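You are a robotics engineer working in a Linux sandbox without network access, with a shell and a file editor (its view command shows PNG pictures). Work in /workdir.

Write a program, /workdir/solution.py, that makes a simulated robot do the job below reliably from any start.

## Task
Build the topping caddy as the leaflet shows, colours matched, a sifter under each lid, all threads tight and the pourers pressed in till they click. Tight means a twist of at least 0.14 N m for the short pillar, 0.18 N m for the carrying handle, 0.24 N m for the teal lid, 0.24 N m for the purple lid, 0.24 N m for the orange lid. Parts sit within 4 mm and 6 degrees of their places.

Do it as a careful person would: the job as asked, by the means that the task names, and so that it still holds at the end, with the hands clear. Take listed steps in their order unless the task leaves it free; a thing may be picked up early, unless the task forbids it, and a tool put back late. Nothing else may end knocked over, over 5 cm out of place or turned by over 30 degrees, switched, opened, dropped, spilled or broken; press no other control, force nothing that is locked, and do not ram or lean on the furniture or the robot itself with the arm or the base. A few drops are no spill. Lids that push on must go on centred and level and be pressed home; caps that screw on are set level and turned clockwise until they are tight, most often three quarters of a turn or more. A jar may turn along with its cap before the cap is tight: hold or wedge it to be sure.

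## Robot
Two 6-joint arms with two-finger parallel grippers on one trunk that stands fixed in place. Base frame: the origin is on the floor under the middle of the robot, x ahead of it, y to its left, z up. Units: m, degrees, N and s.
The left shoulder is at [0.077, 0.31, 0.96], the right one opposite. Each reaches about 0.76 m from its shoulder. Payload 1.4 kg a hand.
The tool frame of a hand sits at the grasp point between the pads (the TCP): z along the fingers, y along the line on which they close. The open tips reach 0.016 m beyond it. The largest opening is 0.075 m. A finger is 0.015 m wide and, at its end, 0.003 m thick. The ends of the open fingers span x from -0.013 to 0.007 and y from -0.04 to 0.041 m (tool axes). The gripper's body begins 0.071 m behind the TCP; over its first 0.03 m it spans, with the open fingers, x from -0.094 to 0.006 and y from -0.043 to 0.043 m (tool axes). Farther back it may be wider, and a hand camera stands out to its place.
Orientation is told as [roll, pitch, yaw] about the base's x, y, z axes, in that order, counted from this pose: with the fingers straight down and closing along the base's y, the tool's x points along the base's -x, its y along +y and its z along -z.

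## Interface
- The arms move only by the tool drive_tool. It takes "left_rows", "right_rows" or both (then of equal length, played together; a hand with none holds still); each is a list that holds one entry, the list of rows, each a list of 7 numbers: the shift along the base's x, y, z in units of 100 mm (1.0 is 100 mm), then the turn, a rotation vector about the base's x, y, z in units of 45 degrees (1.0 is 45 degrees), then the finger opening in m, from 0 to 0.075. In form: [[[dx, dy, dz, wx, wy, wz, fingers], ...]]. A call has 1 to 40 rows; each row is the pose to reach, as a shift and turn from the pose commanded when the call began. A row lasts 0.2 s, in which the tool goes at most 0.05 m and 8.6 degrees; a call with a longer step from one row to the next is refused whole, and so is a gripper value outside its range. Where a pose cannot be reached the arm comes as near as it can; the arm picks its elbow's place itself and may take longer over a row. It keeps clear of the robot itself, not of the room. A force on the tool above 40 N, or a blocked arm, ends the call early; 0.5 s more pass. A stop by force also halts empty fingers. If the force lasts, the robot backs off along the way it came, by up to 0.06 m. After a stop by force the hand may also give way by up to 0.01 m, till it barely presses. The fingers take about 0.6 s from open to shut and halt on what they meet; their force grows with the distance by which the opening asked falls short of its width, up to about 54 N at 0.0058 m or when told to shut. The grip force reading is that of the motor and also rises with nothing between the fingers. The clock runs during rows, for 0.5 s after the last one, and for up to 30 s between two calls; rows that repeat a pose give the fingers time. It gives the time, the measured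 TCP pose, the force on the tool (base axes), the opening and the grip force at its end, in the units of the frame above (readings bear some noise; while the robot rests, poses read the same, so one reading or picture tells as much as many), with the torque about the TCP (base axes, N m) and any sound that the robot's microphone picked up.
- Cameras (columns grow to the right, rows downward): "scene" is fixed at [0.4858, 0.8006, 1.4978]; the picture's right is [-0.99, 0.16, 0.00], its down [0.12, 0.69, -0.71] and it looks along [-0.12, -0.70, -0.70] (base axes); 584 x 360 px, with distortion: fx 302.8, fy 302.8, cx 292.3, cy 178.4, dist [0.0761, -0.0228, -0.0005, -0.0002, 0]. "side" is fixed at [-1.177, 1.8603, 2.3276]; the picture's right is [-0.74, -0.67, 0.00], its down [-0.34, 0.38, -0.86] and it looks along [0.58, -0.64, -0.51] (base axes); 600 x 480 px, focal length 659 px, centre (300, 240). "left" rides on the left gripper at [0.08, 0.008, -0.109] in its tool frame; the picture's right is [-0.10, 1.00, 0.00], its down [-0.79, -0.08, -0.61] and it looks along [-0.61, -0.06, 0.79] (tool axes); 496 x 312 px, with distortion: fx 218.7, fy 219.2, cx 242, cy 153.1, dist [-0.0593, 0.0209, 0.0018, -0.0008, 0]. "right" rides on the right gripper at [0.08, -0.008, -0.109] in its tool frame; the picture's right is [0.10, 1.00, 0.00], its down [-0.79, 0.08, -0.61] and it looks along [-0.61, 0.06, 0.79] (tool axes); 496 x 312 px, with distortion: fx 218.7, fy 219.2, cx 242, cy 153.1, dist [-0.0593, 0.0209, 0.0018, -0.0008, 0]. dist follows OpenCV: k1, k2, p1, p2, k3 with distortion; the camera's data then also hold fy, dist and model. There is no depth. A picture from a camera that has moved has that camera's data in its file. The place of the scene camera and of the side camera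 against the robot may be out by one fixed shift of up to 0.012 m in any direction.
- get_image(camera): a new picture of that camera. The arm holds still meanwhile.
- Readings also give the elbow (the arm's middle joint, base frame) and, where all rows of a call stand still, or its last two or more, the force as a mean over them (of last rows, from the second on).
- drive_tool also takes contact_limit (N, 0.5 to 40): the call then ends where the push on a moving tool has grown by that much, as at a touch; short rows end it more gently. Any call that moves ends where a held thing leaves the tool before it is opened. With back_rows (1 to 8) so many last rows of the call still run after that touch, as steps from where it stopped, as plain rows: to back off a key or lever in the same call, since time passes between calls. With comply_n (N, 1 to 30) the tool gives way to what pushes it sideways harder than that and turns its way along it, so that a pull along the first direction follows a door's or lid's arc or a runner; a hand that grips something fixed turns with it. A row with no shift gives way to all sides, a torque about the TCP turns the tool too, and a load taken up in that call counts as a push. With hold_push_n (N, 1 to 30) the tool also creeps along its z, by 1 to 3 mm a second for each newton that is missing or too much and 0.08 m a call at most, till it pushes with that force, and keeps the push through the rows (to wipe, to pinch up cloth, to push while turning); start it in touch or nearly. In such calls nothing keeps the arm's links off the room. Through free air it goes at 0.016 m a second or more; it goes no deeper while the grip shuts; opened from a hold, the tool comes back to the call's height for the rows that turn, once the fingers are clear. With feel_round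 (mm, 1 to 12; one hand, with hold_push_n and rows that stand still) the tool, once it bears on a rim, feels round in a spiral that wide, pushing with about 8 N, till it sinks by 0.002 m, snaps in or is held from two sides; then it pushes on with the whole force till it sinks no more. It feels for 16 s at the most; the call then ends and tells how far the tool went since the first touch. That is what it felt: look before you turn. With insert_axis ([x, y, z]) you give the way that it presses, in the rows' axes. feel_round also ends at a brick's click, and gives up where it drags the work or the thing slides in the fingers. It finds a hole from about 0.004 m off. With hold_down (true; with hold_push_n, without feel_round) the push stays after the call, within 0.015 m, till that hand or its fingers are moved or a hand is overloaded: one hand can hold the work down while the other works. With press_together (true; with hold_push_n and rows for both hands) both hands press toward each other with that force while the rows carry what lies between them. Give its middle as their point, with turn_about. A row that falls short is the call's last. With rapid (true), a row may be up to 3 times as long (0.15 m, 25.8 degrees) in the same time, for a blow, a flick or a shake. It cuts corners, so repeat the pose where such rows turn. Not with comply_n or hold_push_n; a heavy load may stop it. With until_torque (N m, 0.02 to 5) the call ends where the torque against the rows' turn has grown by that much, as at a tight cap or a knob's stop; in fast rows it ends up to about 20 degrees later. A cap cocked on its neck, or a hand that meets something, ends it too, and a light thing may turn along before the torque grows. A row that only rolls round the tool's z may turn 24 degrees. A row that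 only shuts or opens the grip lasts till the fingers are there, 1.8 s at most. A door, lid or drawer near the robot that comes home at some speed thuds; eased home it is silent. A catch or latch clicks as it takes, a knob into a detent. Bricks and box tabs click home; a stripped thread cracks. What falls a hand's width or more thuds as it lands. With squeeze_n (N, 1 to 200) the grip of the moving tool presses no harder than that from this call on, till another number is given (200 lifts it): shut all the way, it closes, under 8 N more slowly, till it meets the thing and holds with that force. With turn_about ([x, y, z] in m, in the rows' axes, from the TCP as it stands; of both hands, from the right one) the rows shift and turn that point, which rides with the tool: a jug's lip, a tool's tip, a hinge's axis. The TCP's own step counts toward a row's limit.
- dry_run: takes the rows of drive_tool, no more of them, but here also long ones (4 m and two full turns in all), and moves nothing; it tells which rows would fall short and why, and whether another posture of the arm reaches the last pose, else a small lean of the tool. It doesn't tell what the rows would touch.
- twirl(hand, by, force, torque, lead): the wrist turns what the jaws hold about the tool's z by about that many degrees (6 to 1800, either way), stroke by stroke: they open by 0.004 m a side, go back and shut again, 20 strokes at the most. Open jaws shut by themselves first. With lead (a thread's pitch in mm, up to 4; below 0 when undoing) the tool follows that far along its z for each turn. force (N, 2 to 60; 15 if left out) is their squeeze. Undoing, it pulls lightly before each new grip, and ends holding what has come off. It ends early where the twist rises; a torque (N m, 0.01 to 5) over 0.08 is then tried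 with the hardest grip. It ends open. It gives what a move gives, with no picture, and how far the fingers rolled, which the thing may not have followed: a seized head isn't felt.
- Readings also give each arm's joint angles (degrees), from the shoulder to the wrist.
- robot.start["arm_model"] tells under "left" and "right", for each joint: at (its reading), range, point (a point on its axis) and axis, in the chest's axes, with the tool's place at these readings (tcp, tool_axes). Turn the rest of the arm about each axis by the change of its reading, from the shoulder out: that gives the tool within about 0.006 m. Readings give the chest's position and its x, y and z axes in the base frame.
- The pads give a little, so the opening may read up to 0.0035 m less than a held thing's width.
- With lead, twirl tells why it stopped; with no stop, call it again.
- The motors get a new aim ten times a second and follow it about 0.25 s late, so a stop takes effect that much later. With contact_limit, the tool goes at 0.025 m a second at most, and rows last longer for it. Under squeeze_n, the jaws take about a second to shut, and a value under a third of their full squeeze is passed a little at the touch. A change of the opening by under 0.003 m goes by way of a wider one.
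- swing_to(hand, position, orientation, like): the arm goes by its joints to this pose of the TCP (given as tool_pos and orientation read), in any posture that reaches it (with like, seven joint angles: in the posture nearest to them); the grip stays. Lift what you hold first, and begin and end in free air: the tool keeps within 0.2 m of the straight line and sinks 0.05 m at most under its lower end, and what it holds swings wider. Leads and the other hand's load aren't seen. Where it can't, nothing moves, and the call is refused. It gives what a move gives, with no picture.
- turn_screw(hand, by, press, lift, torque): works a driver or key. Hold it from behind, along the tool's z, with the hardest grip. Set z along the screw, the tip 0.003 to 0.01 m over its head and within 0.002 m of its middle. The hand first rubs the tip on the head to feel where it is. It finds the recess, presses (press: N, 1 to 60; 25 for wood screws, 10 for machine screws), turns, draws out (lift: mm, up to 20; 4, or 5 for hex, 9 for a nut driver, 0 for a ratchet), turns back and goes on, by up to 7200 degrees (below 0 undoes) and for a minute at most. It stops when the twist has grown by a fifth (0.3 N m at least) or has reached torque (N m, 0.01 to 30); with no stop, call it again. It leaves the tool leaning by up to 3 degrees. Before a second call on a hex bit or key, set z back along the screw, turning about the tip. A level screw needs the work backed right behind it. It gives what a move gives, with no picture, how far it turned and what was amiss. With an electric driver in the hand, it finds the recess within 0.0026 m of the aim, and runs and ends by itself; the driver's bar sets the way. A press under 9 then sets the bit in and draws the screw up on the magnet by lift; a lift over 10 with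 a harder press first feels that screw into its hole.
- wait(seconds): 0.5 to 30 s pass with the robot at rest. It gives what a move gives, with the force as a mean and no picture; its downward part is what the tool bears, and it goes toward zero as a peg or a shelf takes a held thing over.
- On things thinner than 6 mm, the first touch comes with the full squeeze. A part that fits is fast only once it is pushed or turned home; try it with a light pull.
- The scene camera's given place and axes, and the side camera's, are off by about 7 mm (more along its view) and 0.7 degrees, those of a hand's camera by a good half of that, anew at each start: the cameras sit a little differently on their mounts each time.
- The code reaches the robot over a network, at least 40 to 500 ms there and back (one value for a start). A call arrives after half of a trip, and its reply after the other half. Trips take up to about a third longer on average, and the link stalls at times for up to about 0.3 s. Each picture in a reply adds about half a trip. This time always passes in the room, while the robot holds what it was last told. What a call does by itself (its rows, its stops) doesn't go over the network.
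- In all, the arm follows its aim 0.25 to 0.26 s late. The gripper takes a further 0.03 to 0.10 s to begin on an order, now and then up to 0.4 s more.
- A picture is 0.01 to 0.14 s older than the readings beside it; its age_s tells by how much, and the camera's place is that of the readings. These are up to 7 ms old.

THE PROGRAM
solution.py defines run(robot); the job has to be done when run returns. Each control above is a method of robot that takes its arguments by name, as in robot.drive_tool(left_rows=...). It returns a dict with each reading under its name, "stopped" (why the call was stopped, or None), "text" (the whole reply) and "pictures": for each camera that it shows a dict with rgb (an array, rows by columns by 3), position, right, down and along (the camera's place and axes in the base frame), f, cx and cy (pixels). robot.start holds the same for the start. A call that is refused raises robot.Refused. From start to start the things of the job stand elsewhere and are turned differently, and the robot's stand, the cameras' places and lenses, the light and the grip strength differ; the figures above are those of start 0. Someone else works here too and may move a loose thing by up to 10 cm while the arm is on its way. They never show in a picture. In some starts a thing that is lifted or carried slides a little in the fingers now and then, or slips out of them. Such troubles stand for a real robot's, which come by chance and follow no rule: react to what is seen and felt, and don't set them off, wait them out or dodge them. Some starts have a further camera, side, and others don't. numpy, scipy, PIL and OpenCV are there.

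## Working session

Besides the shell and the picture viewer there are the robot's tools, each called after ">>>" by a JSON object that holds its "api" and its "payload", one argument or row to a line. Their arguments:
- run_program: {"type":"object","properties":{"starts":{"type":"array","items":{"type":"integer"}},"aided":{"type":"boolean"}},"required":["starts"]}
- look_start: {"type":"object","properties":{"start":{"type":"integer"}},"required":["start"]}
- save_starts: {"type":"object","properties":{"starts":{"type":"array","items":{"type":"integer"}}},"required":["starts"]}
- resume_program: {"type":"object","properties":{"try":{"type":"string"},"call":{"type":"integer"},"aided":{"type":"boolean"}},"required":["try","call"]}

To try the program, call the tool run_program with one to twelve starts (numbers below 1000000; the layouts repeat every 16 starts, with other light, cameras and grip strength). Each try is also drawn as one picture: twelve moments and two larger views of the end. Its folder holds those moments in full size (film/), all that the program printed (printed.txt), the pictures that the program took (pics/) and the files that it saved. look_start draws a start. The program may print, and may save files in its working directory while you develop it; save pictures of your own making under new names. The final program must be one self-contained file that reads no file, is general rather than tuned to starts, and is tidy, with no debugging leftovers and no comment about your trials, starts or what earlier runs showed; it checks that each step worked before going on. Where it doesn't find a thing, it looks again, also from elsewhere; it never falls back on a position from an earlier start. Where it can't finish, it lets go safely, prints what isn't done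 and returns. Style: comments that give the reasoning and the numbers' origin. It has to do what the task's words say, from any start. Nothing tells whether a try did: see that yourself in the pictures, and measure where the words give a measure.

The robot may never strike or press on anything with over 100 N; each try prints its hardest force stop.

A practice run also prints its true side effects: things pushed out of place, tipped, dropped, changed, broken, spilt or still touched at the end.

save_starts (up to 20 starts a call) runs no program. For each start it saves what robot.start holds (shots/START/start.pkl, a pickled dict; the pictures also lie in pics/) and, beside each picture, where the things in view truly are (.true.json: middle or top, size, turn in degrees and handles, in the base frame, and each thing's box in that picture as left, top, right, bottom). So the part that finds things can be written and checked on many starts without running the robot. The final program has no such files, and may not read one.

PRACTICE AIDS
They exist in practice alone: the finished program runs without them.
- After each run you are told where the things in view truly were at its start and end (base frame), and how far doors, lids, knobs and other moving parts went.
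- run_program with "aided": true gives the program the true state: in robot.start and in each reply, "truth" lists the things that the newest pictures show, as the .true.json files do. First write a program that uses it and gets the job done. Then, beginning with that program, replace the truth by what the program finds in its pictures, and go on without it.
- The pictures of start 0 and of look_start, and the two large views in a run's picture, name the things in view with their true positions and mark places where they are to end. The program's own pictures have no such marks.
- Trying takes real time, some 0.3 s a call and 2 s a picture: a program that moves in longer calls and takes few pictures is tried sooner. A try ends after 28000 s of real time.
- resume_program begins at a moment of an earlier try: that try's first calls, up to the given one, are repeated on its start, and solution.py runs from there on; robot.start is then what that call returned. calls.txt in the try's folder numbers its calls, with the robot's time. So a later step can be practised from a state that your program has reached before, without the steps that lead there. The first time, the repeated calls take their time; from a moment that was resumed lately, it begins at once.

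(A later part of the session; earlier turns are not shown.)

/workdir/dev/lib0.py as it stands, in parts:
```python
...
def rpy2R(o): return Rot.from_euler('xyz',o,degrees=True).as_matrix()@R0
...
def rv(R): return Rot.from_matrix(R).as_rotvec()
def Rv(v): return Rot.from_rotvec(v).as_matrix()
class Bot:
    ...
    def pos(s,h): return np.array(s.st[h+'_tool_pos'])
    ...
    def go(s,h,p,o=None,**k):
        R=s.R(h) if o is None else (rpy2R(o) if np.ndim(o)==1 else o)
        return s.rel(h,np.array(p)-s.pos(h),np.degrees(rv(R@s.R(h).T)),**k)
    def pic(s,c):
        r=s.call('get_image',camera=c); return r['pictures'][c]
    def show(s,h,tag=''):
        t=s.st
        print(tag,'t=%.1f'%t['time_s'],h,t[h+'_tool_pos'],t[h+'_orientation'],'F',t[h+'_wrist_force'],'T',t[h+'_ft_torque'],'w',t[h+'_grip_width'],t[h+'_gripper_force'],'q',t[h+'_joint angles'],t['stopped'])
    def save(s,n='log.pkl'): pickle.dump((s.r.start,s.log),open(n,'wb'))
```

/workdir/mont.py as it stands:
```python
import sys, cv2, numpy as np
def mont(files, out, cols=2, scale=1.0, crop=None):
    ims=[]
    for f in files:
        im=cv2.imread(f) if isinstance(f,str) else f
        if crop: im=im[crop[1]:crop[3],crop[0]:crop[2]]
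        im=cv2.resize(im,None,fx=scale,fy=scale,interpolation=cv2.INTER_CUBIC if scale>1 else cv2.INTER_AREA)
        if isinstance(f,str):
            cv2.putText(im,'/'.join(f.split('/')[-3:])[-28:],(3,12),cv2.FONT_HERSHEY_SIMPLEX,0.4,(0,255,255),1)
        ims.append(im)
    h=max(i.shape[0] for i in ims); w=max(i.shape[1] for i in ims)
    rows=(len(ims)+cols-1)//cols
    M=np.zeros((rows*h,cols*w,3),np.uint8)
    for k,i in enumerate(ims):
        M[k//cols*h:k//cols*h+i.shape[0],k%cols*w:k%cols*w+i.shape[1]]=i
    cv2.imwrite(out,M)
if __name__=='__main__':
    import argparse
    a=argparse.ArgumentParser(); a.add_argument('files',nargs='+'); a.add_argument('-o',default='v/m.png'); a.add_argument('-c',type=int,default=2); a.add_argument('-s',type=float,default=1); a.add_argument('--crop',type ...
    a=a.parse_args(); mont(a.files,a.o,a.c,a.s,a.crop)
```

>>> {"api": "run_program", "payload": {
  "starts": [0],
  "aided": true
}}

```text
start 0: the program ran to its end; ended at 6 s after 5 calls; force stops 0; side effects: none; picture: runs/002_start0/film.png
truly, at the start (base frame, m): caddy base middle [0.478, 0.062, 0.757], turned -89.0 degrees; guard plate middle [0.588, 0.402, 0.751], turned -92.0 degrees; green cruet middle [0.737, -0.113, 0.807], turned -141.0 degrees; red cruet middle [0.732, -0.255, 0.807], turned -139.0 degrees; yellow cruet middle [0.621, -0.153, 0.807], turned -144.0 degrees; teal shaker middle [0.45, 0.37, 0.784], turned -65.0 degrees; sifter insert middle [0.342, 0.268, 0.749], turned -85.0 degrees; purple shaker middle [0.449, 0.497, 0.784], turned -83.0 degrees; sifter insert middle [0.349, 0.351, 0.749], turned -70.0 degrees; orange shaker middle [0.423, 0.251, 0.784], turned -62.0 degrees; sifter insert middle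 [0.371, 0.483, 0.749], turned -46.0 degrees; short pillar middle [0.449, -0.102, 0.768], turned -113.0 degrees; carrying handle middle [0.535, -0.32, 0.813], turned -90.0 degrees; green pourer middle [0.535, -0.26, 0.776], turned -90.0 degrees; red pourer middle [0.535, -0.14, 0.776], turned -90.0 degrees; yellow pourer middle [0.535, -0.2, 0.776], turned -90.0 degrees
truly, at the end (base frame, m): caddy base middle [0.478, 0.062, 0.757], turned -89.0 degrees; guard plate middle [0.588, 0.402, 0.751], turned -92.0 degrees; green cruet middle [0.737, -0.113, 0.807], turned -141.0 degrees; red cruet middle [0.732, -0.255, 0.807], turned -139.0 degrees; yellow cruet middle [0.621, -0.153, 0.807], turned -144.0 degrees; teal shaker middle [0.45, 0.37, 0.784], turned -65.0 degrees; sifter insert middle [0.342, 0.268, 0.749], turned -85.0 degrees; purple shaker middle [0.449, 0.497, 0.784], turned -83.0 degrees; sifter insert middle [0.349, 0.351, 0.749], turned -70.0 degrees; orange shaker middle [0.423, 0.251, 0.784], turned -62.0 degrees; sifter insert middle [0.371, 0.483, 0.749], turned -46.0 degrees; short pillar middle [0.449, -0.102, 0.768], turned -113.0 degrees; carrying handle middle [0.535, -0.32, 0.813], turned -90.0 degrees; red pourer middle [0.535, -0.14, 0.776], turned -90.0 degrees; yellow pourer middle [0.535, -0.2, 0.776], turned -90.0 degrees; teal lid middle [0.349, -0.194, 0.751], turned -118.0 degrees
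 from here)', 'left hand would fall short': 'row 1 (row 1: the arm is stretched; short by 0.214 m and 0.0 degrees; no clear posture reaches the last pose from here)', 'truth': [{'name': 'caddy base', 'centre': [0.478, 0.062, 0.757], 'size': [0.232, 0.176, 0.034], 'yaw': -89.0, 'tilt': 0, 'foot_top_z': [0.74, 0.774]}, {'name': 'guard plate', 'centre': [0.588, 0.402, 0.751], 'size': [0.232, 0.176, 0.022], 'yaw': -92.0, 'tilt': 0, 'foot_top_z': [0.74, 0.762]}, {'name': 'green cruet', 'centre': [0.737, -0.113, 0.807], 'size': [0.047, 0.047, 0.135], 'yaw': -141.0, 'tilt': 0, 'foot_top_z': [0.74, 0.875]}, {'name': 'red cruet', 'centre': [0.732, -0.255, 0.807], 'size': [0.047, 0.047, 0.135], 'yaw': -139.0, 'tilt': 0, 'foot_top_z': [0.74, 0.875]}, {'name': 'yellow cruet', 'centre': [0.621, -0.153, 0.807], 'size': [0.047, 0.047, 0.135], 'yaw': -144.0, 'tilt': 0, 'foot_top_z': [0.74, 0.875]}, {'name': 'teal shaker', 'centre': [0.45, 0.37, 0.784], 'size': [0.047, 0.047, 0.088], 'yaw': -65.0, 'tilt': 0, 'foot_top_z': [0.74, 0.828]}, {'name': 'sifter insert', 'centre': [0.342, 0.268, 0.749], 'size': [0.042, 0.042, 0.018], 'yaw': -85.0, 'tilt': 0, 'foot_top_z': [0.74, 0.758]}, {'name': 'purple shaker', 'centre': [0.449, 0.497, 0.784], 'size': [0.047, 0.047, 0.088], 'yaw': -83.0, 'tilt': 0, 'foot_top_z': [0.74, 0.828]}, {'name': 'sifter insert', 'centre': [0.349, 0.351, 0.749], 'size': [0.042, 0.042, 0.018], 'yaw': -70.0, 'tilt': 0, 'foot_top_z': [0.74, 0.758]}, {'name': 'orange shaker', 'centre': [0.423, 0.251, 0.784], 'size': [0.047, 0.047, 0.088], 'yaw': -62.0, 'tilt': 0, 'foot_top_z': [0.74, 0.828]}, {'name': 'sifter insert', 'centre': [0.371, 0.483, 0.749], 'size': [0.042, 0.042, 0.018], 'yaw': -46.0, 'tilt': 0, 'foot_top_z': [0.74, 0.758]}, {'name': 'short pillar', 'centre': [0.449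, -0.102, 0.768], 'size': [0.026, 0.023, 0.057], 'yaw': -113.0, 'tilt': 0, 'foot_top_z': [0.74, 0.797]}, {'name': 'carrying handle', 'centre': [0.535, -0.32, 0.813], 'size': [0.032, 0.032, 0.134], 'yaw': -90.0, 'tilt': 0, 'foot_top_z': [0.746, 0.88]}, {'name': 'red pourer', 'centre': [0.535, -0.14, 0.776], 'size': [0.026, 0.026, 0.06], 'yaw': -90.0, 'tilt': 0, 'foot_top_z': [0.746, 0.806]}, {'name': 'yellow pourer', 'centre': [0.535, -0.2, 0.776], 'size': [0.026, 0.026, 0.06], 'yaw': -90.0, 'tilt': 0, 'foot_top_z': [0.746, 0.806]}, {'name': 'teal lid', 'centre': [0.349, -0.194, 0.751], 'size': [0.052, 0.052, 0.022], 'yaw': -118.0, 'tilt': 0, 'foot_top_z': [0.74, 0.762]}], 'pictures': {}}
```

```bash
cd /workdir; ls -R runs/002_start0; cut -c1-900 runs/002_start0/printed.txt; cat runs/002_start0/calls.txt | cut -c1-300
```

```text
runs/002_start0:
calls.txt
film
film.png
log.pkl
pics
printed.txt
solution.py

runs/002_start0/film:
00_0s.png
01_0s.png
02_0s.png
03_5s.png
04_5s.png
05_5s.png
06_5s.png
07_5s.png
08_5s.png
09_6s.png
10_6s.png
11_6s.png

runs/002_start0/pics:
000_left.json
000_left.png
000_right.json
000_right.png
000_scene.json
000_scene.png
000_side.json
000_side.png
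003_left.json
003_left.png
004_scene.json
004_scene.png
/workdir/runs/002_start0 ['Refused', 'start']
[{'name': 'caddy base', 'centre': [0.478, 0.062, 0.757], 'size': [0.232, 0.176, 0.034], 'yaw': -89.0, 'tilt': 0, 'foot_top_z': [0.74, 0.774]}, {'name': 'guard plate', 'centre': [0.588, 0.402, 0.751], 'size': [0.232, 0.176, 0.022], 'yaw': -92.0, 'tilt': 0, 'foot_top_z': [0.74, 0.762]}, {'name': 'green cruet', 'centre': [0.737, -0.113, 0.807], 'size': [0.047, 0.047, 0.135], 'yaw': -141.0, 'tilt': 0, 'foot_top_z': [0.74, 0.875]}, {'name': 'red cruet', 'centre': [0.732, -0.255, 0.807], 'size': [0.047, 0.047, 0.135], 'yaw': -139.0, 'tilt': 0, 'foot_top_z': [0.74, 0.875]}, {'name': 'yellow cruet', 'centre': [0.621, -0.153, 0.807], 'size': [0.047, 0.047, 0.135], 'yaw': -144.0, 'tilt': 0, 'foot_top_z': [0.74, 0.875]}, {'name': 'teal shaker', 'centre': [0.45, 0.37, 0.784], 'size': [0.047, 0.047, 0.088], 'yaw': -65.0, 'tilt': 0, 'foot_top_z': [0.74, 0.828]}, {'name': 'sifter insert', 'centre': [0.
time_s: 2.1
left_tool_pos: [0.4273, 0.3238, 0.9955]
left_orientation: [0.0, -2.1, -0.1]
left_wrist_force: [6.8, 0.6, 1.9]
left_ft_torque: [0.01, -0.09, -0.02]
left_grip_width: 0.0747
left_gripper_force: 0.0
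left_joint angles: [-3.3, 31.1, 0.0, 61.0, 85.9, 89.9, -3.4]
left_elbow: [0.2129, 0.3086, 1.1859]
left hand out of reach, approached as far as the arm can: row 6 (row 6: joint 4 at its end (1 is at the shoulder); short by 0.039 m and 0.0 degrees)
right_tool_pos: [0.2505, -0.48, 0.961]
right_orientation: [-0.8, 0.1, -0.4]
right_wrist_force: [0.7, -0.4, 1.1]
right_ft_torque: [0.0, 0.01, 0.0]
right_grip_width: 0.0749
right_gripper_force: 0.0
right_joint angles: [-37.1, 5.0, 0.0, 103.8, 70.9, 90.7, -36.8]
right_elbow: [0.0928, -0.3278, 1.2235]
left joints allow a turn about the tool's z of: [120.0, -120.0]
chest position: [0.0, 0.0001, 0.9601]
chest axes: [[1.0, 0.0, 0.0], [0.0, 1.0, 0.0], [0.0, 0.0, 1.0]]
dict_keys(['stopped', 'text', 'time_s', 'left_tool_pos', 'left_orientation', 'left_wrist_force', 'left_ft_torque', 'left_grip_width', 'left_gripper_force', 'left_joint angles', 'left_elbow', 'left hand out of reach, approached as far as the arm can', 'right_tool_pos', 'right_orientation', 'right_wrist_force', 'right_ft_torque', 'right_grip_width', 'right_gripper_force', 'right_joint angles', 'right_elbow', "left joints allow a turn about the tool's z of", 'chest position', 'chest axes', 'truth', 'pictures']) dict_keys([])
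 t=4.4 left [0.5941, 0.2008, 1.0053] [-0.4, -48.5, 0.6] F [-5.2, 0.7, -1.8] T [0.0, 0.0, 0.0] w 0.0747 0.1 q [12.7, 27.6, 0.0, 75.2, 29.3, 99.5, 8.9] None
taken
dict_keys(['stopped', 'text', 'taken', 'truth', 'pictures'])
[{'name': 'caddy base', 'centre': [0.478, 0.062, 0.757], 'size': [0.232, 0.176, 0.034], 'yaw': -89.0, 'tilt': 0, 'foot_top_z': [0.74, 0.774]}, {'name': 'guard plate', 'centre': [0.588, 0.402, 0.751], 'size': [0.232, 0.176, 0.022], 'yaw': -92.0, 'tilt': 0, 'foot_top_z': [0.74, 0.762]}, {'name': 'green cruet', 'centre': [0.737, -0.113, 0.807], 'size': [0.047, 0.047, 0.135], 'yaw': -141.0, 'tilt': 0, 'foot_top_z': [0.74, 0.875]}, {'name': 'red cruet', 'centre': [0.732, -0.255, 0.807], 'size': [0.047, 0.047, 0.135], 'yaw': -139.0, 'tilt': 0, 'foot_top_z': [0.74, 0.875]}, {'name': 'yellow cruet', 'centre': [0.621, -0.153, 0.807], 'size': [0.047, 0.047, 0.135], 'yaw': -144.0, 'tilt': 0, 'foot_top_z': [0.74, 0.875]}, {'name': 'teal shaker', 'centre': [0.45, 0.37, 0.784], 'size': [0.047, 0.047, 0.088], 'yaw': -65.0, 'tilt': 0, 'foot_top_z': [0.74, 0.828]}, {'name': 'sifter insert', 'centre': [0.
{'stopped': None, 'text': 'left hand would fall short: row 1 (row 1: the arm is stretched; short by 0.214 m and 0.0 degrees; no clear posture reaches the last pose from here)', 'left hand would fall short': 'row 1 (row 1: the arm is stretched; short by 0.214 m and 0.0 degrees; no clear posture reaches the last pose from here)', 'truth': [{'name': 'caddy base', 'centre': [0.478, 0.062, 0.757], 'size': [0.232, 0.176, 0.034], 'yaw': -89.0, 'tilt': 0, 'foot_top_z': [0.74, 0.774]}, {'name': 'guard plate', 'centre': [0.588, 0.402, 0.751], 'size': [0.232, 0.176, 0.022], 'yaw': -92.0, 'tilt': 0, 'foot_top_z': [0.74, 0.762]}, {'name': 'green cruet', 'centre': [0.737, -0.113, 0.807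], 'size': [0.047, 0.047, 0.135], 'yaw': -141.0, 'tilt': 0, 'foot_top_z': [0.74, 0.875]}, {'name': 'red cruet', 'centre': [0.732, -0.255, 0.807], 'size': [0.047, 0.047, 0.135], 'yaw': -139.0, 'tilt': 0, 'foot_top_z': [0.
1 2.1 s drive_tool
2 4.4 s drive_tool
3 4.8 s get_image
4 5.4 s get_image
5 5.9 s dry_run
```

View /workdir/runs/002_start0/film.png

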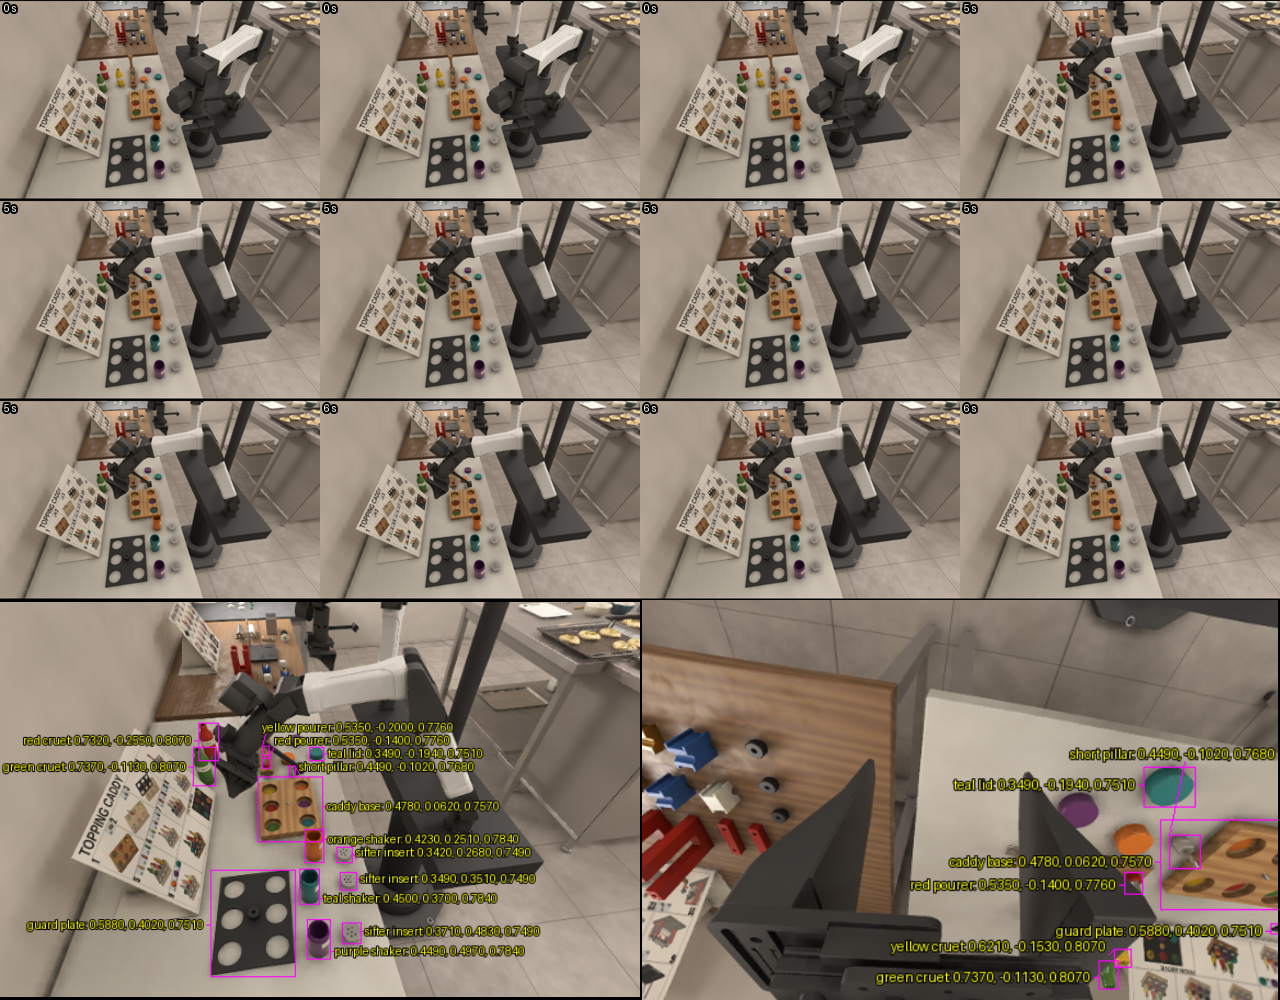

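```bash
cd /workdir; cat > dev/kin.py <<'E'
import numpy as np, pickle
from lib0 import *
class Kin:
    def __init__(s,start,h):
        m=start['arm_model'][h]; s.idx=[i for i in range(7) if np.linalg.norm(m['axis'][i])>0]
        C=np.array(start['chest axes']).T; c=np.array(start['chest position'])
        s.at=np.array(m['at'])[s.idx]; s.rng=np.array(m['range'])[s.idx]
        s.pt=np.array(m['point'])[s.idx]@C.T+c; s.ax=np.array(m['axis'])[s.idx]@C.T; s.ax/=np.linalg.norm(s.ax,axis=1)[:,None]
        s.p=C@m['tcp']+c; s.R=Rot.from_matrix(C@np.array(m['tool_axes']).T).as_matrix()
    def fk(s,q,jac=False):
        R=np.eye(3); t=np.zeros(3); A=[];P=[]
        for i in range(6):
            A.append(R@s.ax[i]); P.append(R@s.pt[i]+t)
            Q=Rv(s.ax[i]*np.radians(q[i]-s.at[i]))
            t=t+R@(s.pt[i]-Q@s.pt[i]); R=R@Q
        p=R@s.p+t; Rr=R@s.R
        if not jac: return p,Rr
        J=np.array([np.r_[np.cross(a,p-o),a] for a,o in zip(A,P)]).T
        return p,Rr,J
    def ik(s,p,R,q0=None):
        q=np.array(s.at if q0 is None else q0,float)
        for it in range(60):
            pp,RR,J=s.fk(q,True); e=np.r_[p-pp,rv(R@RR.T)]
            if np.linalg.norm(e)<1e-6: break
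            dq=np.degrees(np.linalg.solve(J.T@J+1e-5*np.eye(6),J.T@e))
            q=q+dq*min(1,20/np.abs(dq).max())
        return q,np.linalg.norm(e)
    def margin(s,q): return np.minimum(q-s.rng[:,0],s.rng[:,1]-q)
if __name__=='__main__':
    st=pickle.load(open('/workdir/shots/0/start.pkl','rb'))
    k=Kin(st,'left')
    print(k.pt,k.ax)
    print(k.fk([-3.3,31.1,61,85.9,89.9,-3.4]))
    for yaw in (0,90,-90):
        print('yaw',yaw,' j4 by radial dist from (0.06,0.3)')
        rs=np.arange(0.15,0.72,0.05)
        print('     ',' '.join('%5.2f'%r for r in rs))
        for z in np.arange(1.06,0.73,-0.02):
            o=[]
            for r in rs:
                q,e=k.ik(np.array([0.06+r,0.3,z]),rpy2R([0,0,yaw]),[0,30,70,70,90,yaw])
                o.append('%5.0f'%q[3] if e<1e-3 and k.margin(q)[[0,1,2,4,5]].min()>0 else '    -')
            print('%.2f '%z,' '.join(o))
E
cd dev; python3 kin.py; cd ..;  python3 mont.py runs/002_start0/pics/003_left.png -c 1 -s 2
```

```text
[[0.05988    0.300124   0.9192    ]
 [0.07727604 0.31003096 0.9601    ]
 [0.0967716  0.32113876 1.2231    ]
 [0.3150218  0.44572608 1.2446    ]
 [0.34991384 0.46564004 1.1709    ]
 [0.31572148 0.44652636 1.1353    ]] [[ 0.          0.         -1.        ]
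 [-0.49565691  0.86851841  0.        ]
 [-0.49565691  0.86851841  0.        ]
 [-0.49565691  0.86851841  0.        ]
 [ 0.8685239   0.49556002  0.00930024]
 [-0.00369514 -0.0123017   0.9999175 ]]
(array([0.42702219, 0.32376889, 0.99541546]), array([[-9.99386289e-01,  1.38830836e-03,  3.50016966e-02],
       [ 1.39740376e-03,  9.99998996e-01,  2.35394047e-04],
       [-3.50013346e-02,  2.84161086e-04, -9.99387225e-01]]))
yaw 0  j4 by radial dist from (0.06,0.3)
       0.15  0.20  0.25  0.30  0.35  0.40  0.45  0.50  0.55  0.60  0.65  0.70
1.06     96    94    94    98   107     -     -     -     -     -     -     -
1.04     91    89    89    92    99     -     -     -     -     -     -     -
1.02     87    85    85    87    93     -     -     -     -     -     -     -
1.00     83    80    80    82    87    99     -     -     -     -     -     -
0.98     78    76    76    78    82    92     -     -     -     -     -     -
0.96     74    71    71    73    78    86     -     -     -     -     -     -
0.94     69    67    67    69    73    81     -     -     -     -     -     -
0.92     64    62    62    64    69    76    95     -     -     -     -     -
0.90     59    57    57    60    65    72    86     -     -     -     -     -
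0.88     54    52    53    56    60    68    80     -     -     -     -     -
0.86     48    47    48    51    56    64    76     -     -     -     -     -
0.84     42    42    44    47    52    60    71     -     -     -     -     -
0.82     36    36    39    43    49    56    68     -     -     -     -     -
0.80     29    31    34    39    45    53    64     -     -     -     -     -
0.78     23    25    30    35    41    50    61     -     -     -     -     -
0.76     16    20    25    31    38    46    58     -     -     -     -     -
0.74      9    15    21    27    35    43    55     -     -     -     -     -
yaw 90  j4 by radial dist from (0.06,0.3)
       0.15  0.20  0.25  0.30  0.35  0.40  0.45  0.50  0.55  0.60  0.65  0.70
1.06     98    95    94    95    99   110     -     -     -     -     -     -
1.04     94    91    89    90    93   101     -     -     -     -     -     -
1.02     90    86    85    85    88    94     -     -     -     -     -     -
1.00     86    82    80    80    83    89   105     -     -     -     -     -
0.98     81    77    76    76    78    83    95     -     -     -     -     -
0.96     77    73    71    71    74    79    88     -     -     -     -     -
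0.94     72    68    66    67    69    74    83     -     -     -     -     -
0.92     67    63    62    62    65    70    78     -     -     -     -     -
0.90     62    58    57    58    61    66    73    92     -     -     -     -
0.88     57    53    52    53    56    61    69    84     -     -     -     -
0.86     51    48    47    49    52    57    65    79     -     -     -     -
0.84     45    42    42    44    48    54    61    74     -     -     -     -
0.82     38    36    37    39    44    50    58    70     -     -     -     -
0.80     30    30    31    35    40    46    54    66     -     -     -     -
0.78     22    23    26    30    36    43    51    63     -     -     -     -
0.76     14    17    21    26    32    39    48    60     -     -     -     -
0.74      5    10    16    22    28    36    45    57     -     -     -     -
yaw -90  j4 by radial dist from (0.06,0.3)
       0.15  0.20  0.25  0.30  0.35  0.40  0.45  0.50  0.55  0.60  0.65  0.70
1.06     98    95    94    95    99   110     -     -     -     -     -     -
1.04     94    91    89    90    93   101     -     -     -     -     -     -
1.02     90    86    85    85    88    94     -     -     -     -     -     -
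1.00     86    82    80    80    83    89   106     -     -     -     -     -
0.98     81    77    76    76    78    83    95     -     -     -     -     -
0.96     77    73    71    71    74    79    88     -     -     -     -     -
0.94     72    68    66    67    69    74    83     -     -     -     -     -
0.92     67    63    62    62    65    70    78     -     -     -     -     -
0.90     62    58    57    58    61    66    73    92     -     -     -     -
0.88     57    53    52    53    56    61    69    84     -     -     -     -
0.86     51    48    47    49    52    57    65    79     -     -     -     -
0.84     45    42    42    44    48    54    61    74     -     -     -     -
0.82     38    36    37    39    44    50    58    70     -     -     -     -
0.80     30    30    31    35    40    46    54    66     -     -     -     -
0.78     22    23    26    30    36    43    51    63     -     -     -     -
0.76     14    17    21    26    32    39    48    60     -     -     -     -
0.74      5    10    16    22    28    36    45    57     -     -     -     -
```

View /workdir/v/m.png

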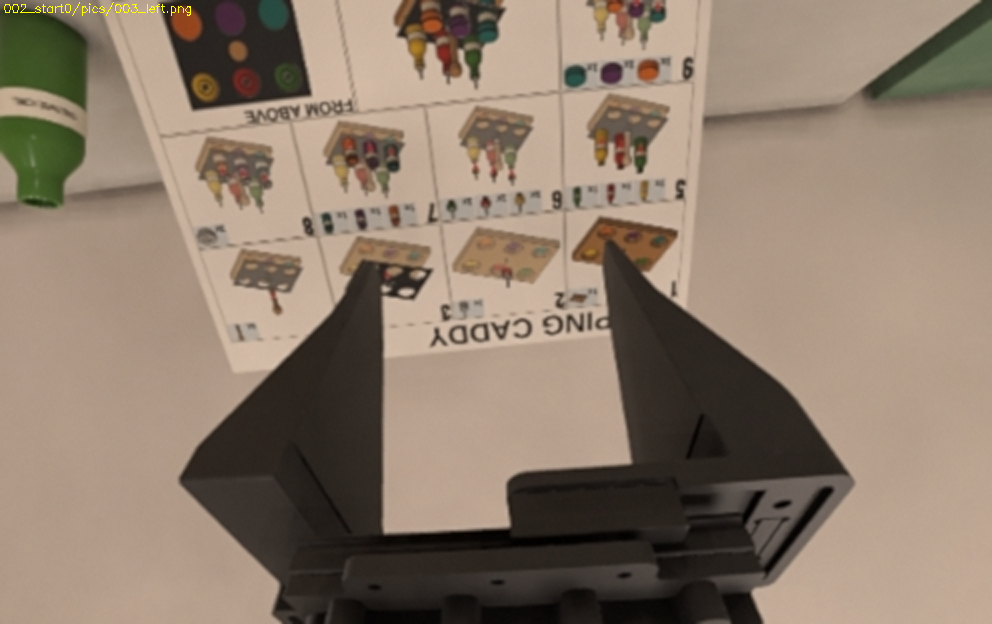

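```bash
cd /workdir; cat >> dev/lib0.py <<'E'
CAMPOS={'left':np.array([0.08,0.008,-0.109]),'right':np.array([0.08,-0.008,-0.109])}
def viewpose(h,target,dist,yaw,pitch,ang=20,side=0):
    """TCP pose so that target lies ang degrees from the tool z (toward the fingers) at dist from the camera"""
    R=rpy2R([0,pitch,yaw]); a=np.radians(ang)
    d=np.array([-np.sin(a),np.tan(np.radians(side)),np.cos(a)]); d/=np.linalg.norm(d)
    return np.array(target)-R@(CAMPOS[h]+d*dist),R
E
cat > dev/ex1.py <<'E'
from lib0 import *
from kin import Kin
V=[('left',(0.478,0.062,0.765),0.27,-30,-10,20),
('left',(0.478,0.062,0.765),0.22,-30,-25,18),
('left',(0.478,0.062,0.765),0.30,0,-15,18),
('left',(0.478,0.062,0.765),0.22,-60,-25,18),
('left',(0.478,0.062,0.765),0.25,-90,-10,18),
('left',(0.478,0.062,0.765),0.25,45,-10,18),
('left',(0.478,0.062,0.765),0.18,-30,-45,18),
('left',(0.588,0.402,0.75),0.24,10,-20,18),
('left',(0.588,0.402,0.75),0.21,10,-30,18),
('left',(0.45,0.37,0.80),0.19,10,-10,18),
('left',(0.45,0.37,0.80),0.19,10,-30,18),
('left',(0.349,0.351,0.75),0.17,10,0,25),
('left',(0.349,0.351,0.75),0.17,10,-25,25),
('left',(0.25,0.45,0.75),0.3,0,0,10),
('right',(0.449,-0.102,0.77),0.19,25,-10,25),
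('right',(0.449,-0.102,0.77),0.17,25,-35,25),
('right',(0.535,-0.2,0.78),0.19,10,-20,22),
('right',(0.535,-0.2,0.78),0.17,10,-42,22),
('right',(0.535,-0.32,0.82),0.22,0,-45,18),
('right',(0.535,-0.32,0.82),0.22,0,-20,18),
('right',(0.621,-0.153,0.83),0.22,15,-45,18),
('right',(0.621,-0.153,0.85),0.19,15,-25,18),
('right',(0.349,-0.194,0.75),0.17,15,-25,22),
('right',(0.349,-0.194,0.75),0.19,15,0,22),
('right',(0.478,0.062,0.765),0.27,40,-20,20),
('right',(0.478,0.062,0.765),0.22,40,-35,20),
('right',(0.478,0.062,0.765),0.25,70,-25,20),
]
if __name__=='__main__':
    st=pickle.load(open('/workdir/shots/0/start.pkl','rb'))
    K={h:Kin(st,h) for h in('left','right')}
    for v in V:
        p,R=viewpose(*v); q,e=K[v[0]].ik(p,R,[0,30,70,50,90,0]); print(v,p.round(3),q.round(0),round(e,4),K[v[0]].margin(q).min().round(0))
E
cd dev; python3 ex1.py
```

```text
('left', (0.478, 0.062, 0.765), 0.27, -30, -10, 20) [0.442 0.074 0.905] [31. 41. 65. 64. 90.  1.] 0.0 24.0
('left', (0.478, 0.062, 0.765), 0.22, -30, -25, 18) [0.447 0.071 0.861] [31. 30. 95. 30. 90.  1.] 0.0 58.0
('left', (0.478, 0.062, 0.765), 0.3, 0, -15, 18) [0.42  0.054 0.932] [34. 34. 70. 63. 98. 33.] 0.0 25.0
('left', (0.478, 0.062, 0.765), 0.22, -60, -25, 18) [0.455 0.085 0.861] [ 26.  32.  91.  35.  76. -31.] 0.0 53.0
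('left', (0.478, 0.062, 0.765), 0.25, -90, -10, 18) [0.47  0.082 0.892] [ 30.  47.  57.  71.  81. -60.] 0.0 17.0
('left', (0.478, 0.062, 0.765), 0.25, 45, -10, 18) [0.47  0.042 0.892] [ 31.  54.  45.  79. 100.  75.] 0.0 9.0
('left', (0.478, 0.062, 0.765), 0.18, -30, -45, 18) [0.451 0.068 0.826] [ 31.  25. 122. -12.  91.   1.] 0.0 53.0
('left', (0.588, 0.402, 0.75), 0.24, 10, -20, 18) [0.555 0.388 0.864] [-10.  47.  65.  48.  90.  -0.] 0.0 40.0
('left', (0.588, 0.402, 0.75), 0.21, 10, -30, 18) [0.558 0.389 0.836] [-10.  40.  86.  24.  90.  -0.] 0.0 64.0
('left', (0.45, 0.37, 0.8), 0.19, 10, -10, 18) [0.46  0.364 0.874] [-9. 33. 86. 52. 90.  1.] 0.0 36.0
('left', (0.45, 0.37, 0.8), 0.19, 10, -30, 18) [0.434 0.359 0.873] [ -9.  12. 120.  19.  91.   1.] 0.0 55.0
('left', (0.349, 0.351, 0.75), 0.17, 10, 0, 25) [0.358 0.345 0.795] [ -9.  29. 113.  38.  90.   1.] 0.0 50.0
('left', (0.349, 0.351, 0.75), 0.17, 10, -25, 25) [0.339 0.341 0.794] [ -8.   8. 145.   2.  91.   2.] 0.0 30.0
('left', (0.25, 0.45, 0.75), 0.3, 0, 0, 10) [0.278 0.442 0.936] [-28.   6. 108.  66.  90. -28.] 0.0 22.0
('right', (0.449, -0.102, 0.77), 0.19, 25, -10, 25) [ 0.435 -0.1    0.832] [28. 40. 84. 46. 91.  3.] 0.0 42.0
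('right', (0.449, -0.102, 0.77), 0.17, 25, -35, 25) [ 0.428 -0.103  0.812] [ 29.  24. 121.  -0.  92.   3.] 0.0 54.0
('right', (0.535, -0.2, 0.78), 0.19, 10, -20, 22) [ 0.519 -0.195  0.846] [13. 40. 81. 39. 91.  3.] 0.0 49.0
('right', (0.535, -0.2, 0.78), 0.17, 10, -42, 22) [ 0.514 -0.196  0.827] [ 14.  27. 115.  -5.  92.   3.] 0.0 60.0
('right', (0.535, -0.32, 0.82), 0.22, 0, -45, 18) [ 0.473 -0.312  0.899] [ -2.   7. 125.   2.  88.  -2.] 0.0 50.0
('right', (0.535, -0.32, 0.82), 0.22, 0, -20, 18) [ 0.512 -0.312  0.918] [-2. 32. 77. 51. 89. -1.] 0.0 37.0
('right', (0.621, -0.153, 0.83), 0.22, 15, -45, 18) [ 0.559 -0.161  0.909] [16. 27. 96. 12. 90.  0.] 0.0 76.0
('right', (0.621, -0.153, 0.85), 0.19, 15, -25, 18) [ 0.608 -0.148  0.924] [15. 60. 30. 65. 90.  0.] 0.0107 23.0
('right', (0.349, -0.194, 0.75), 0.17, 15, -25, 22) [ 0.341 -0.188  0.801] [ 22.  10. 140.   5.  93.   7.] 0.0 35.0
('right', (0.349, -0.194, 0.75), 0.19, 15, 0, 22) [ 0.355 -0.184  0.817] [ 21.  29. 107.  44.  90.   6.] 0.0 44.0
('right', (0.478, 0.062, 0.765), 0.27, 40, -20, 20) [0.426 0.029 0.897] [42. 43. 65. 53. 91.  2.] 0.0 35.0
('right', (0.478, 0.062, 0.765), 0.22, 40, -35, 20) [0.433 0.035 0.848] [42. 35. 94. 16. 91.  2.] 0.0 72.0
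('right', (0.478, 0.062, 0.765), 0.25, 70, -25, 20) [0.451 0.01  0.877] [ 36.  42.  71.  46.  77. -31.] 0.0 42.0
```

```bash
cd /workdir; cat > solution.py <<'E'
import sys; sys.path.insert(0,'/workdir/dev')
from lib0 import *
from ex1 import V
def run(robot):
    b=Bot(robot)
    for i,v in enumerate(V):
        if i==21: continue
        h=v[0]; p,R=viewpose(*v)
        q=b.pos(h)
        if np.linalg.norm(p[:2]-q[:2])>0.05:
            z=0.915
            if q[2]<z: b.go(h,[q[0],q[1],z])
            b.go(h,[p[0],p[1],max(z,p[2])],R)
        b.go(h,p,R,hold=1); b.show(h,f'{i} {len(b.log)+1} {p.round(4)}')
        b.pic(h)
    b.save()
E
```

```text
(no output)
```

>>> {"api": "run_program", "payload": {
  "starts": [0],
  "aided": true
}}

```text
start 0: the program ran to its end; ended at 97 s after 71 calls; force stops 0; side effects: none; picture: runs/003_start0/film.png
truly, at the start (base frame, m): caddy base middle [0.478, 0.062, 0.757], turned -89.0 degrees; guard plate middle [0.588, 0.402, 0.751], turned -92.0 degrees; green cruet middle [0.737, -0.113, 0.807], turned -141.0 degrees; red cruet middle [0.732, -0.255, 0.807], turned -139.0 degrees; yellow cruet middle [0.621, -0.153, 0.807], turned -144.0 degrees; teal shaker middle [0.45, 0.37, 0.784], turned -65.0 degrees; sifter insert middle [0.342, 0.268, 0.749], turned -85.0 degrees; purple shaker middle [0.449, 0.497, 0.784], turned -83.0 degrees; sifter insert middle [0.349, 0.351, 0.749], turned -70.0 degrees; orange shaker middle [0.423, 0.251, 0.784], turned -62.0 degrees; sifter insert middle [0.371, 0.483, 0.749], turned -46.0 degrees; short pillar middle [0.449, -0.102, 0.768], turned -113.0 degrees; carrying handle middle [0.535, -0.32, 0.813], turned -90.0 degrees; green pourer middle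 [0.535, -0.26, 0.776], turned -90.0 degrees; red pourer middle [0.535, -0.14, 0.776], turned -90.0 degrees; yellow pourer middle [0.535, -0.2, 0.776], turned -90.0 degrees
truly, at the end (base frame, m): caddy base middle [0.478, 0.062, 0.757], turned -89.0 degrees; guard plate middle [0.588, 0.402, 0.751], turned -92.0 degrees; green cruet middle [0.737, -0.113, 0.807], turned -141.0 degrees; red cruet middle [0.732, -0.255, 0.807], turned -139.0 degrees; yellow cruet middle [0.621, -0.153, 0.807], turned -144.0 degrees; teal shaker middle [0.45, 0.37, 0.784], turned -65.0 degrees; sifter insert middle [0.342, 0.268, 0.749], turned -85.0 degrees; purple shaker middle [0.449, 0.497, 0.784], turned -83.0 degrees; sifter insert middle [0.349, 0.351, 0.749], turned -70.0 degrees; orange shaker middle [0.423, 0.251, 0.784], turned -62.0 degrees; sifter insert middle [0.371, 0.483, 0.749], turned -46.0 degrees; short pillar middle [0.449, -0.102, 0.768], turned -113.0 degrees; carrying handle middle [0.535, -0.32, 0.813], turned -90.0 degrees; green pourer middle [0.535, -0.26, 0.776], turned -90.0 degrees; red pourer middle [0.535, -0.14, 0.776], turned -90.0 degrees; yellow pourer middle [0.535, -0.2, 0.776], turned -90.0 degrees
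, 1.6] None
13 37 [0.2779 0.442  0.9364] t=52.2 left [0.2789, 0.4426, 0.9369] [0.2, -0.1, -0.2] F [-0.1, -0.4, -0.6] T [0.04, -0.03, 0.01] w 0.0747 0.1 q [-28.4, 6.6, 0.0, 107.5, 65.8, 90.1, -28.5] None
14 40 [ 0.4354 -0.0995  0.8322] t=57.6 right [0.4385, -0.0966, 0.835] [0.0, -10.3, 25.0] F [-1.9, -0.7, 0.9] T [-0.01, 0.08, 0.01] w 0.0749 0.1 q [28.1, 40.5, 0.0, 82.1, 47.2, 90.6, 3.1] None
15 42 [ 0.4282 -0.1029  0.8116] t=60.0 right [0.4266, -0.1051, 0.8061] [0.0, -34.4, 24.5] F [1.7, 0.4, -0.8] T [0.0, 0.06, -0.02] w 0.0749 0.1 q [28.6, 24.6, 0.0, 121.7, -0.7, 92.3, 3.3] None
16 46 [ 0.5192 -0.1947  0.8461] t=65.2 right [0.5197, -0.1936, 0.8475] [0.0, -20.3, 10.1] F [-0.1, -0.3, 0.7] T [-0.04, 0.04, 0.02] w 0.0749 0.1 q [13.1, 39.8, 0.0, 81.2, 38.7, 91.0, 2.8] None
17 48 [ 0.5135 -0.1957  0.8271] t=67.4 right [0.5132, -0.1949, 0.8226] [0.6, -41.4, 9.7] F [1.1, -0.4, 0.5] T [0.02, 0.03, 0.0] w 0.0749 0.0 q [13.4, 28.3, 0.0, 115.0, -4.6, 91.9, 2.8] None
18 52 [ 0.4726 -0.312   0.8994] t=72.4 right [0.4718, -0.3135, 0.9016] [-0.5, -45.5, 0.1] F [0.3, -0.6, 0.8] T [0.01, 0.02, 0.01] w 0.0749 0.1 q [-2.2, 6.5, 0.0, 125.8, 2.2, 88.8, -1.6] None
19 54 [ 0.512  -0.312   0.9183] t=74.9 right [0.5088, -0.3101, 0.9185] [0.5, -19.6, -0.2] F [-2.3, 0.2, -0.6] T [0.01, 0.04, 0.02] w 0.0749 0.0 q [-1.5, 31.8, 0.0, 77.7, 51.0, 89.1, -1.3] None
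20 57 [ 0.5587 -0.1614  0.9094] t=78.4 right [0.558, -0.1622, 0.9086] [-0.1, -44.8, 15.1] F [-1.3, -0.1, 0.2] T [0.01, 0.02, -0.02] w 0.0749 0.1 q [15.6, 27.3, 0.0, 96.0, 12.0, 90.5, 0.4] None
22 61 [ 0.3414 -0.1878  0.801 ] t=83.7 right [0.3398, -0.187, 0.8032] [0.2, -25.0, 14.4] F [-1.1, -1.2, 0.7] T [0.02, -0.01, 0.06] w 0.0749 0.0 q [22.7, 9.7, 0.0, 139.8, 5.7, 93.3, 7.5] None
23 63 [ 0.3555 -0.184   0.8172] t=86.2 right [0.3543, -0.1838, 0.8156] [-0.5, 0.2, 15.4] F [-5.2, -1.6, -0.2] T [0.01, -0.01, 0.02] w 0.0749 0.0 q [21.0, 29.0, 0.0, 107.1, 44.1, 90.5, 5.6] None
24 67 [0.4261 0.0289 0.8968] t=91.8 right [0.4274, 0.0299, 0.8988] [0.1, -20.6, 40.1] F [-0.2, -0.4, 0.6] T [0.03, 0.02, -0.02] w 0.0749 0.2 q [42.0, 42.5, 0.0, 64.7, 52.2, 90.5, 1.7] None
25 69 [0.4329 0.0346 0.8478] t=93.8 right [0.4345, 0.0355, 0.8415] [0.3, -34.1, 39.7] F [1.6, 1.2, -0.8] T [0.02, 0.01, 0.02] w 0.0749 0.1 q [42.0, 36.3, 0.0, 92.8, 16.9, 90.9, 1.9] None
26 71 [0.4506 0.01   0.8768] t=96.2 right [0.4488, 0.0083, 0.8824] [-0.6, -25.6, 70.5] F [-2.0, -0.3, 0.1] T [-0.01, 0.0, -0.03] w 0.0749 0.1 q [36.5, 40.5, 0.0, 72.6, 44.9, 76.5, -31.2] None
```

```bash
cd /workdir; d=$(ls -d runs/* | tail -1); cat $d/printed.txt; ls $d/pics/*.png | xargs -n1 basename | tr '\n' ' '
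```

```text
0 3 [0.4417 0.0737 0.9054] t=4.4 left [0.4422, 0.0741, 0.9066] [0.0, -9.8, -30.0] F [-1.1, 0.1, 0.2] T [-0.02, 0.01, -0.02] w 0.0747 0.0 q [30.6, 41.3, 0.0, 64.1, 64.7, 90.1, 0.6] None
1 5 [0.4467 0.0708 0.8609] t=6.5 left [0.4481, 0.0705, 0.8563] [0.2, -24.1, -29.9] F [1.4, -1.3, -0.4] T [0.0, 0.0, -0.01] w 0.0747 0.0 q [30.7, 31.5, 0.0, 93.5, 30.9, 90.5, 0.8] None
2 7 [0.4201 0.054  0.932 ] t=8.9 left [0.4198, 0.0544, 0.936] [-0.1, -15.7, -0.2] F [-0.8, -0.5, -0.5] T [0.02, -0.02, -0.05] w 0.0747 0.0 q [34.5, 33.1, 0.0, 70.9, 62.8, 98.6, 33.2] None
3 9 [0.4553 0.0853 0.8609] t=12.2 left [0.4536, 0.0838, 0.8605] [0.4, -25.1, -60.0] F [-1.0, -0.1, 1.0] T [-0.02, -0.01, 0.05] w 0.0747 0.0 q [26.8, 31.6, 0.0, 92.2, 34.6, 76.9, -30.6] None
4 11 [0.47   0.0817 0.8923] t=14.8 left [0.4703, 0.084, 0.8921] [-0.3, -9.9, -89.7] F [-6.2, 3.7, -2.0] T [0.07, -0.04, 0.01] w 0.0747 0.1 q [29.3, 47.0, 0.0, 57.3, 71.0, 81.2, -60.1] None
5 13 [0.4698 0.0424 0.8923] t=20.0 left [0.4712, 0.0421, 0.8916] [-0.3, -9.9, 44.8] F [3.5, -1.6, 1.3] T [0.03, -0.02, -0.04] w 0.0747 0.0 q [30.4, 53.8, 0.0, 45.2, 78.2, 99.5, 74.9] None
6 15 [0.4508 0.0684 0.8262] t=23.9 left [0.449, 0.0671, 0.8227] [0.6, -44.7, -30.2] F [1.8, -0.9, 0.6] T [-0.03, 0.03, 0.03] w 0.0747 0.1 q [31.3, 25.4, 0.0, 122.0, -12.1, 91.3, 0.8] None
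7 19 [0.5546 0.388  0.8641] t=29.9 left [0.5546, 0.389, 0.8664] [0.0, -19.8, 10.2] F [-0.2, -0.2, 0.4] T [0.03, 0.01, -0.02] w 0.0747 0.0 q [-10.2, 46.8, 0.0, 64.6, 48.8, 90.0, 0.0] None
8 21 [0.5576 0.3885 0.8361] t=32.0 left [0.5566, 0.3887, 0.8293] [-0.1, -29.0, 10.1] F [2.9, 0.0, -0.1] T [0.0, 0.02, -0.02] w 0.0747 0.1 q [-10.2, 41.2, 0.0, 85.4, 24.4, 89.9, 0.0] None
9 25 [0.4598 0.3636 0.8743] t=37.0 left [0.4594, 0.3649, 0.88] [0.2, -10.7, 10.2] F [-0.7, 0.3, 0.2] T [0.01, 0.01, -0.01] w 0.0747 0.1 q [-9.2, 31.6, 0.0, 86.1, 51.6, 90.4, 1.0] None
10 27 [0.4342 0.3591 0.8727] t=39.3 left [0.4316, 0.3584, 0.8674] [-0.2, -29.4, 10.2] F [1.3, -0.2, -0.2] T [0.02, 0.05, -0.03] w 0.0747 0.1 q [-8.9, 12.0, 0.0, 120.2, 18.4, 90.4, 1.1] None
11 31 [0.3584 0.3445 0.7951] t=44.7 left [0.3612, 0.3454, 0.7956] [-0.1, -0.2, 10.0] F [-1.2, 1.0, 0.1] T [0.01, 0.02, 0.0] w 0.0747 0.0 q [-8.8, 29.1, 0.0, 112.4, 38.2, 89.9, 1.2] None
12 33 [0.3389 0.3411 0.7943] t=47.0 left [0.3378, 0.3407, 0.7922] [0.1, -24.5, 9.8] F [0.4, -0.1, 1.5] T [-0.01, 0.06, -0.01] w 0.0747 0.1 q [-8.1, 8.2, 0.0, 145.1, 2.2, 90.8, 1.6] None
13 37 [0.2779 0.442  0.9364] t=52.2 left [0.2789, 0.4426, 0.9369] [0.2, -0.1, -0.2] F [-0.1, -0.4, -0.6] T [0.04, -0.03, 0.01] w 0.0747 0.1 q [-28.4, 6.6, 0.0, 107.5, 65.8, 90.1, -28.5] None
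14 40 [ 0.4354 -0.0995  0.8322] t=57.6 right [0.4385, -0.0966, 0.835] [0.0, -10.3, 25.0] F [-1.9, -0.7, 0.9] T [-0.01, 0.08, 0.01] w 0.0749 0.1 q [28.1, 40.5, 0.0, 82.1, 47.2, 90.6, 3.1] None
15 42 [ 0.4282 -0.1029  0.8116] t=60.0 right [0.4266, -0.1051, 0.8061] [0.0, -34.4, 24.5] F [1.7, 0.4, -0.8] T [0.0, 0.06, -0.02] w 0.0749 0.1 q [28.6, 24.6, 0.0, 121.7, -0.7, 92.3, 3.3] None
16 46 [ 0.5192 -0.1947  0.8461] t=65.2 right [0.5197, -0.1936, 0.8475] [0.0, -20.3, 10.1] F [-0.1, -0.3, 0.7] T [-0.04, 0.04, 0.02] w 0.0749 0.1 q [13.1, 39.8, 0.0, 81.2, 38.7, 91.0, 2.8] None
17 48 [ 0.5135 -0.1957  0.8271] t=67.4 right [0.5132, -0.1949, 0.8226] [0.6, -41.4, 9.7] F [1.1, -0.4, 0.5] T [0.02, 0.03, 0.0] w 0.0749 0.0 q [13.4, 28.3, 0.0, 115.0, -4.6, 91.9, 2.8] None
18 52 [ 0.4726 -0.312   0.8994] t=72.4 right [0.4718, -0.3135, 0.9016] [-0.5, -45.5, 0.1] F [0.3, -0.6, 0.8] T [0.01, 0.02, 0.01] w 0.0749 0.1 q [-2.2, 6.5, 0.0, 125.8, 2.2, 88.8, -1.6] None
19 54 [ 0.512  -0.312   0.9183] t=74.9 right [0.5088, -0.3101, 0.9185] [0.5, -19.6, -0.2] F [-2.3, 0.2, -0.6] T [0.01, 0.04, 0.02] w 0.0749 0.0 q [-1.5, 31.8, 0.0, 77.7, 51.0, 89.1, -1.3] None
20 57 [ 0.5587 -0.1614  0.9094] t=78.4 right [0.558, -0.1622, 0.9086] [-0.1, -44.8, 15.1] F [-1.3, -0.1, 0.2] T [0.01, 0.02, -0.02] w 0.0749 0.1 q [15.6, 27.3, 0.0, 96.0, 12.0, 90.5, 0.4] None
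22 61 [ 0.3414 -0.1878  0.801 ] t=83.7 right [0.3398, -0.187, 0.8032] [0.2, -25.0, 14.4] F [-1.1, -1.2, 0.7] T [0.02, -0.01, 0.06] w 0.0749 0.0 q [22.7, 9.7, 0.0, 139.8, 5.7, 93.3, 7.5] None
23 63 [ 0.3555 -0.184   0.8172] t=86.2 right [0.3543, -0.1838, 0.8156] [-0.5, 0.2, 15.4] F [-5.2, -1.6, -0.2] T [0.01, -0.01, 0.02] w 0.0749 0.0 q [21.0, 29.0, 0.0, 107.1, 44.1, 90.5, 5.6] None
24 67 [0.4261 0.0289 0.8968] t=91.8 right [0.4274, 0.0299, 0.8988] [0.1, -20.6, 40.1] F [-0.2, -0.4, 0.6] T [0.03, 0.02, -0.02] w 0.0749 0.2 q [42.0, 42.5, 0.0, 64.7, 52.2, 90.5, 1.7] None
25 69 [0.4329 0.0346 0.8478] t=93.8 right [0.4345, 0.0355, 0.8415] [0.3, -34.1, 39.7] F [1.6, 1.2, -0.8] T [0.02, 0.01, 0.02] w 0.0749 0.1 q [42.0, 36.3, 0.0, 92.8, 16.9, 90.9, 1.9] None
26 71 [0.4506 0.01   0.8768] t=96.2 right [0.4488, 0.0083, 0.8824] [-0.6, -25.6, 70.5] F [-2.0, -0.3, 0.1] T [-0.01, 0.0, -0.03] w 0.0749 0.1 q [36.5, 40.5, 0.0, 72.6, 44.9, 76.5, -31.2] None
000_left.png 000_right.png 000_scene.png 000_side.png 003_left.png 006_left.png 008_left.png 011_left.png 013_left.png 016_left.png 018_left.png 023_left.png 026_left.png 031_left.png 033_left.png 038_left.png 040_left.png 045_left.png 049_right.png 051_right.png 056_right.png 059_right.png 063_right.png 066_right.png 070_right.png 075_right.png 077_right.png 082_right.png 084_right.png 087_right.png 
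```

```bash
cd /workdir; d=runs/003_start0/pics; cat > dev/m.sh <<'E'
E
python3 - <<'E'
import cv2,sys
from mont import mont
d='runs/003_start0/pics/'
def L(n,crop): 
    im=cv2.imread(d+n+'.png')[crop[1]:crop[3],crop[0]:crop[2]]
    return cv2.rotate(im,cv2.ROTATE_180)
mont([L(n,(40,0,456,220)) for n in ['006_left','018_left','026_left','033_left','040_left','051_right']],'v/a.png',2,2.0)
mont([L(n,(40,0,456,220)) for n in ['056_right','059_right','063_right','070_right','075_right','031_left']],'v/b.png',2,2.0)
E
```

```text
(no output)
```

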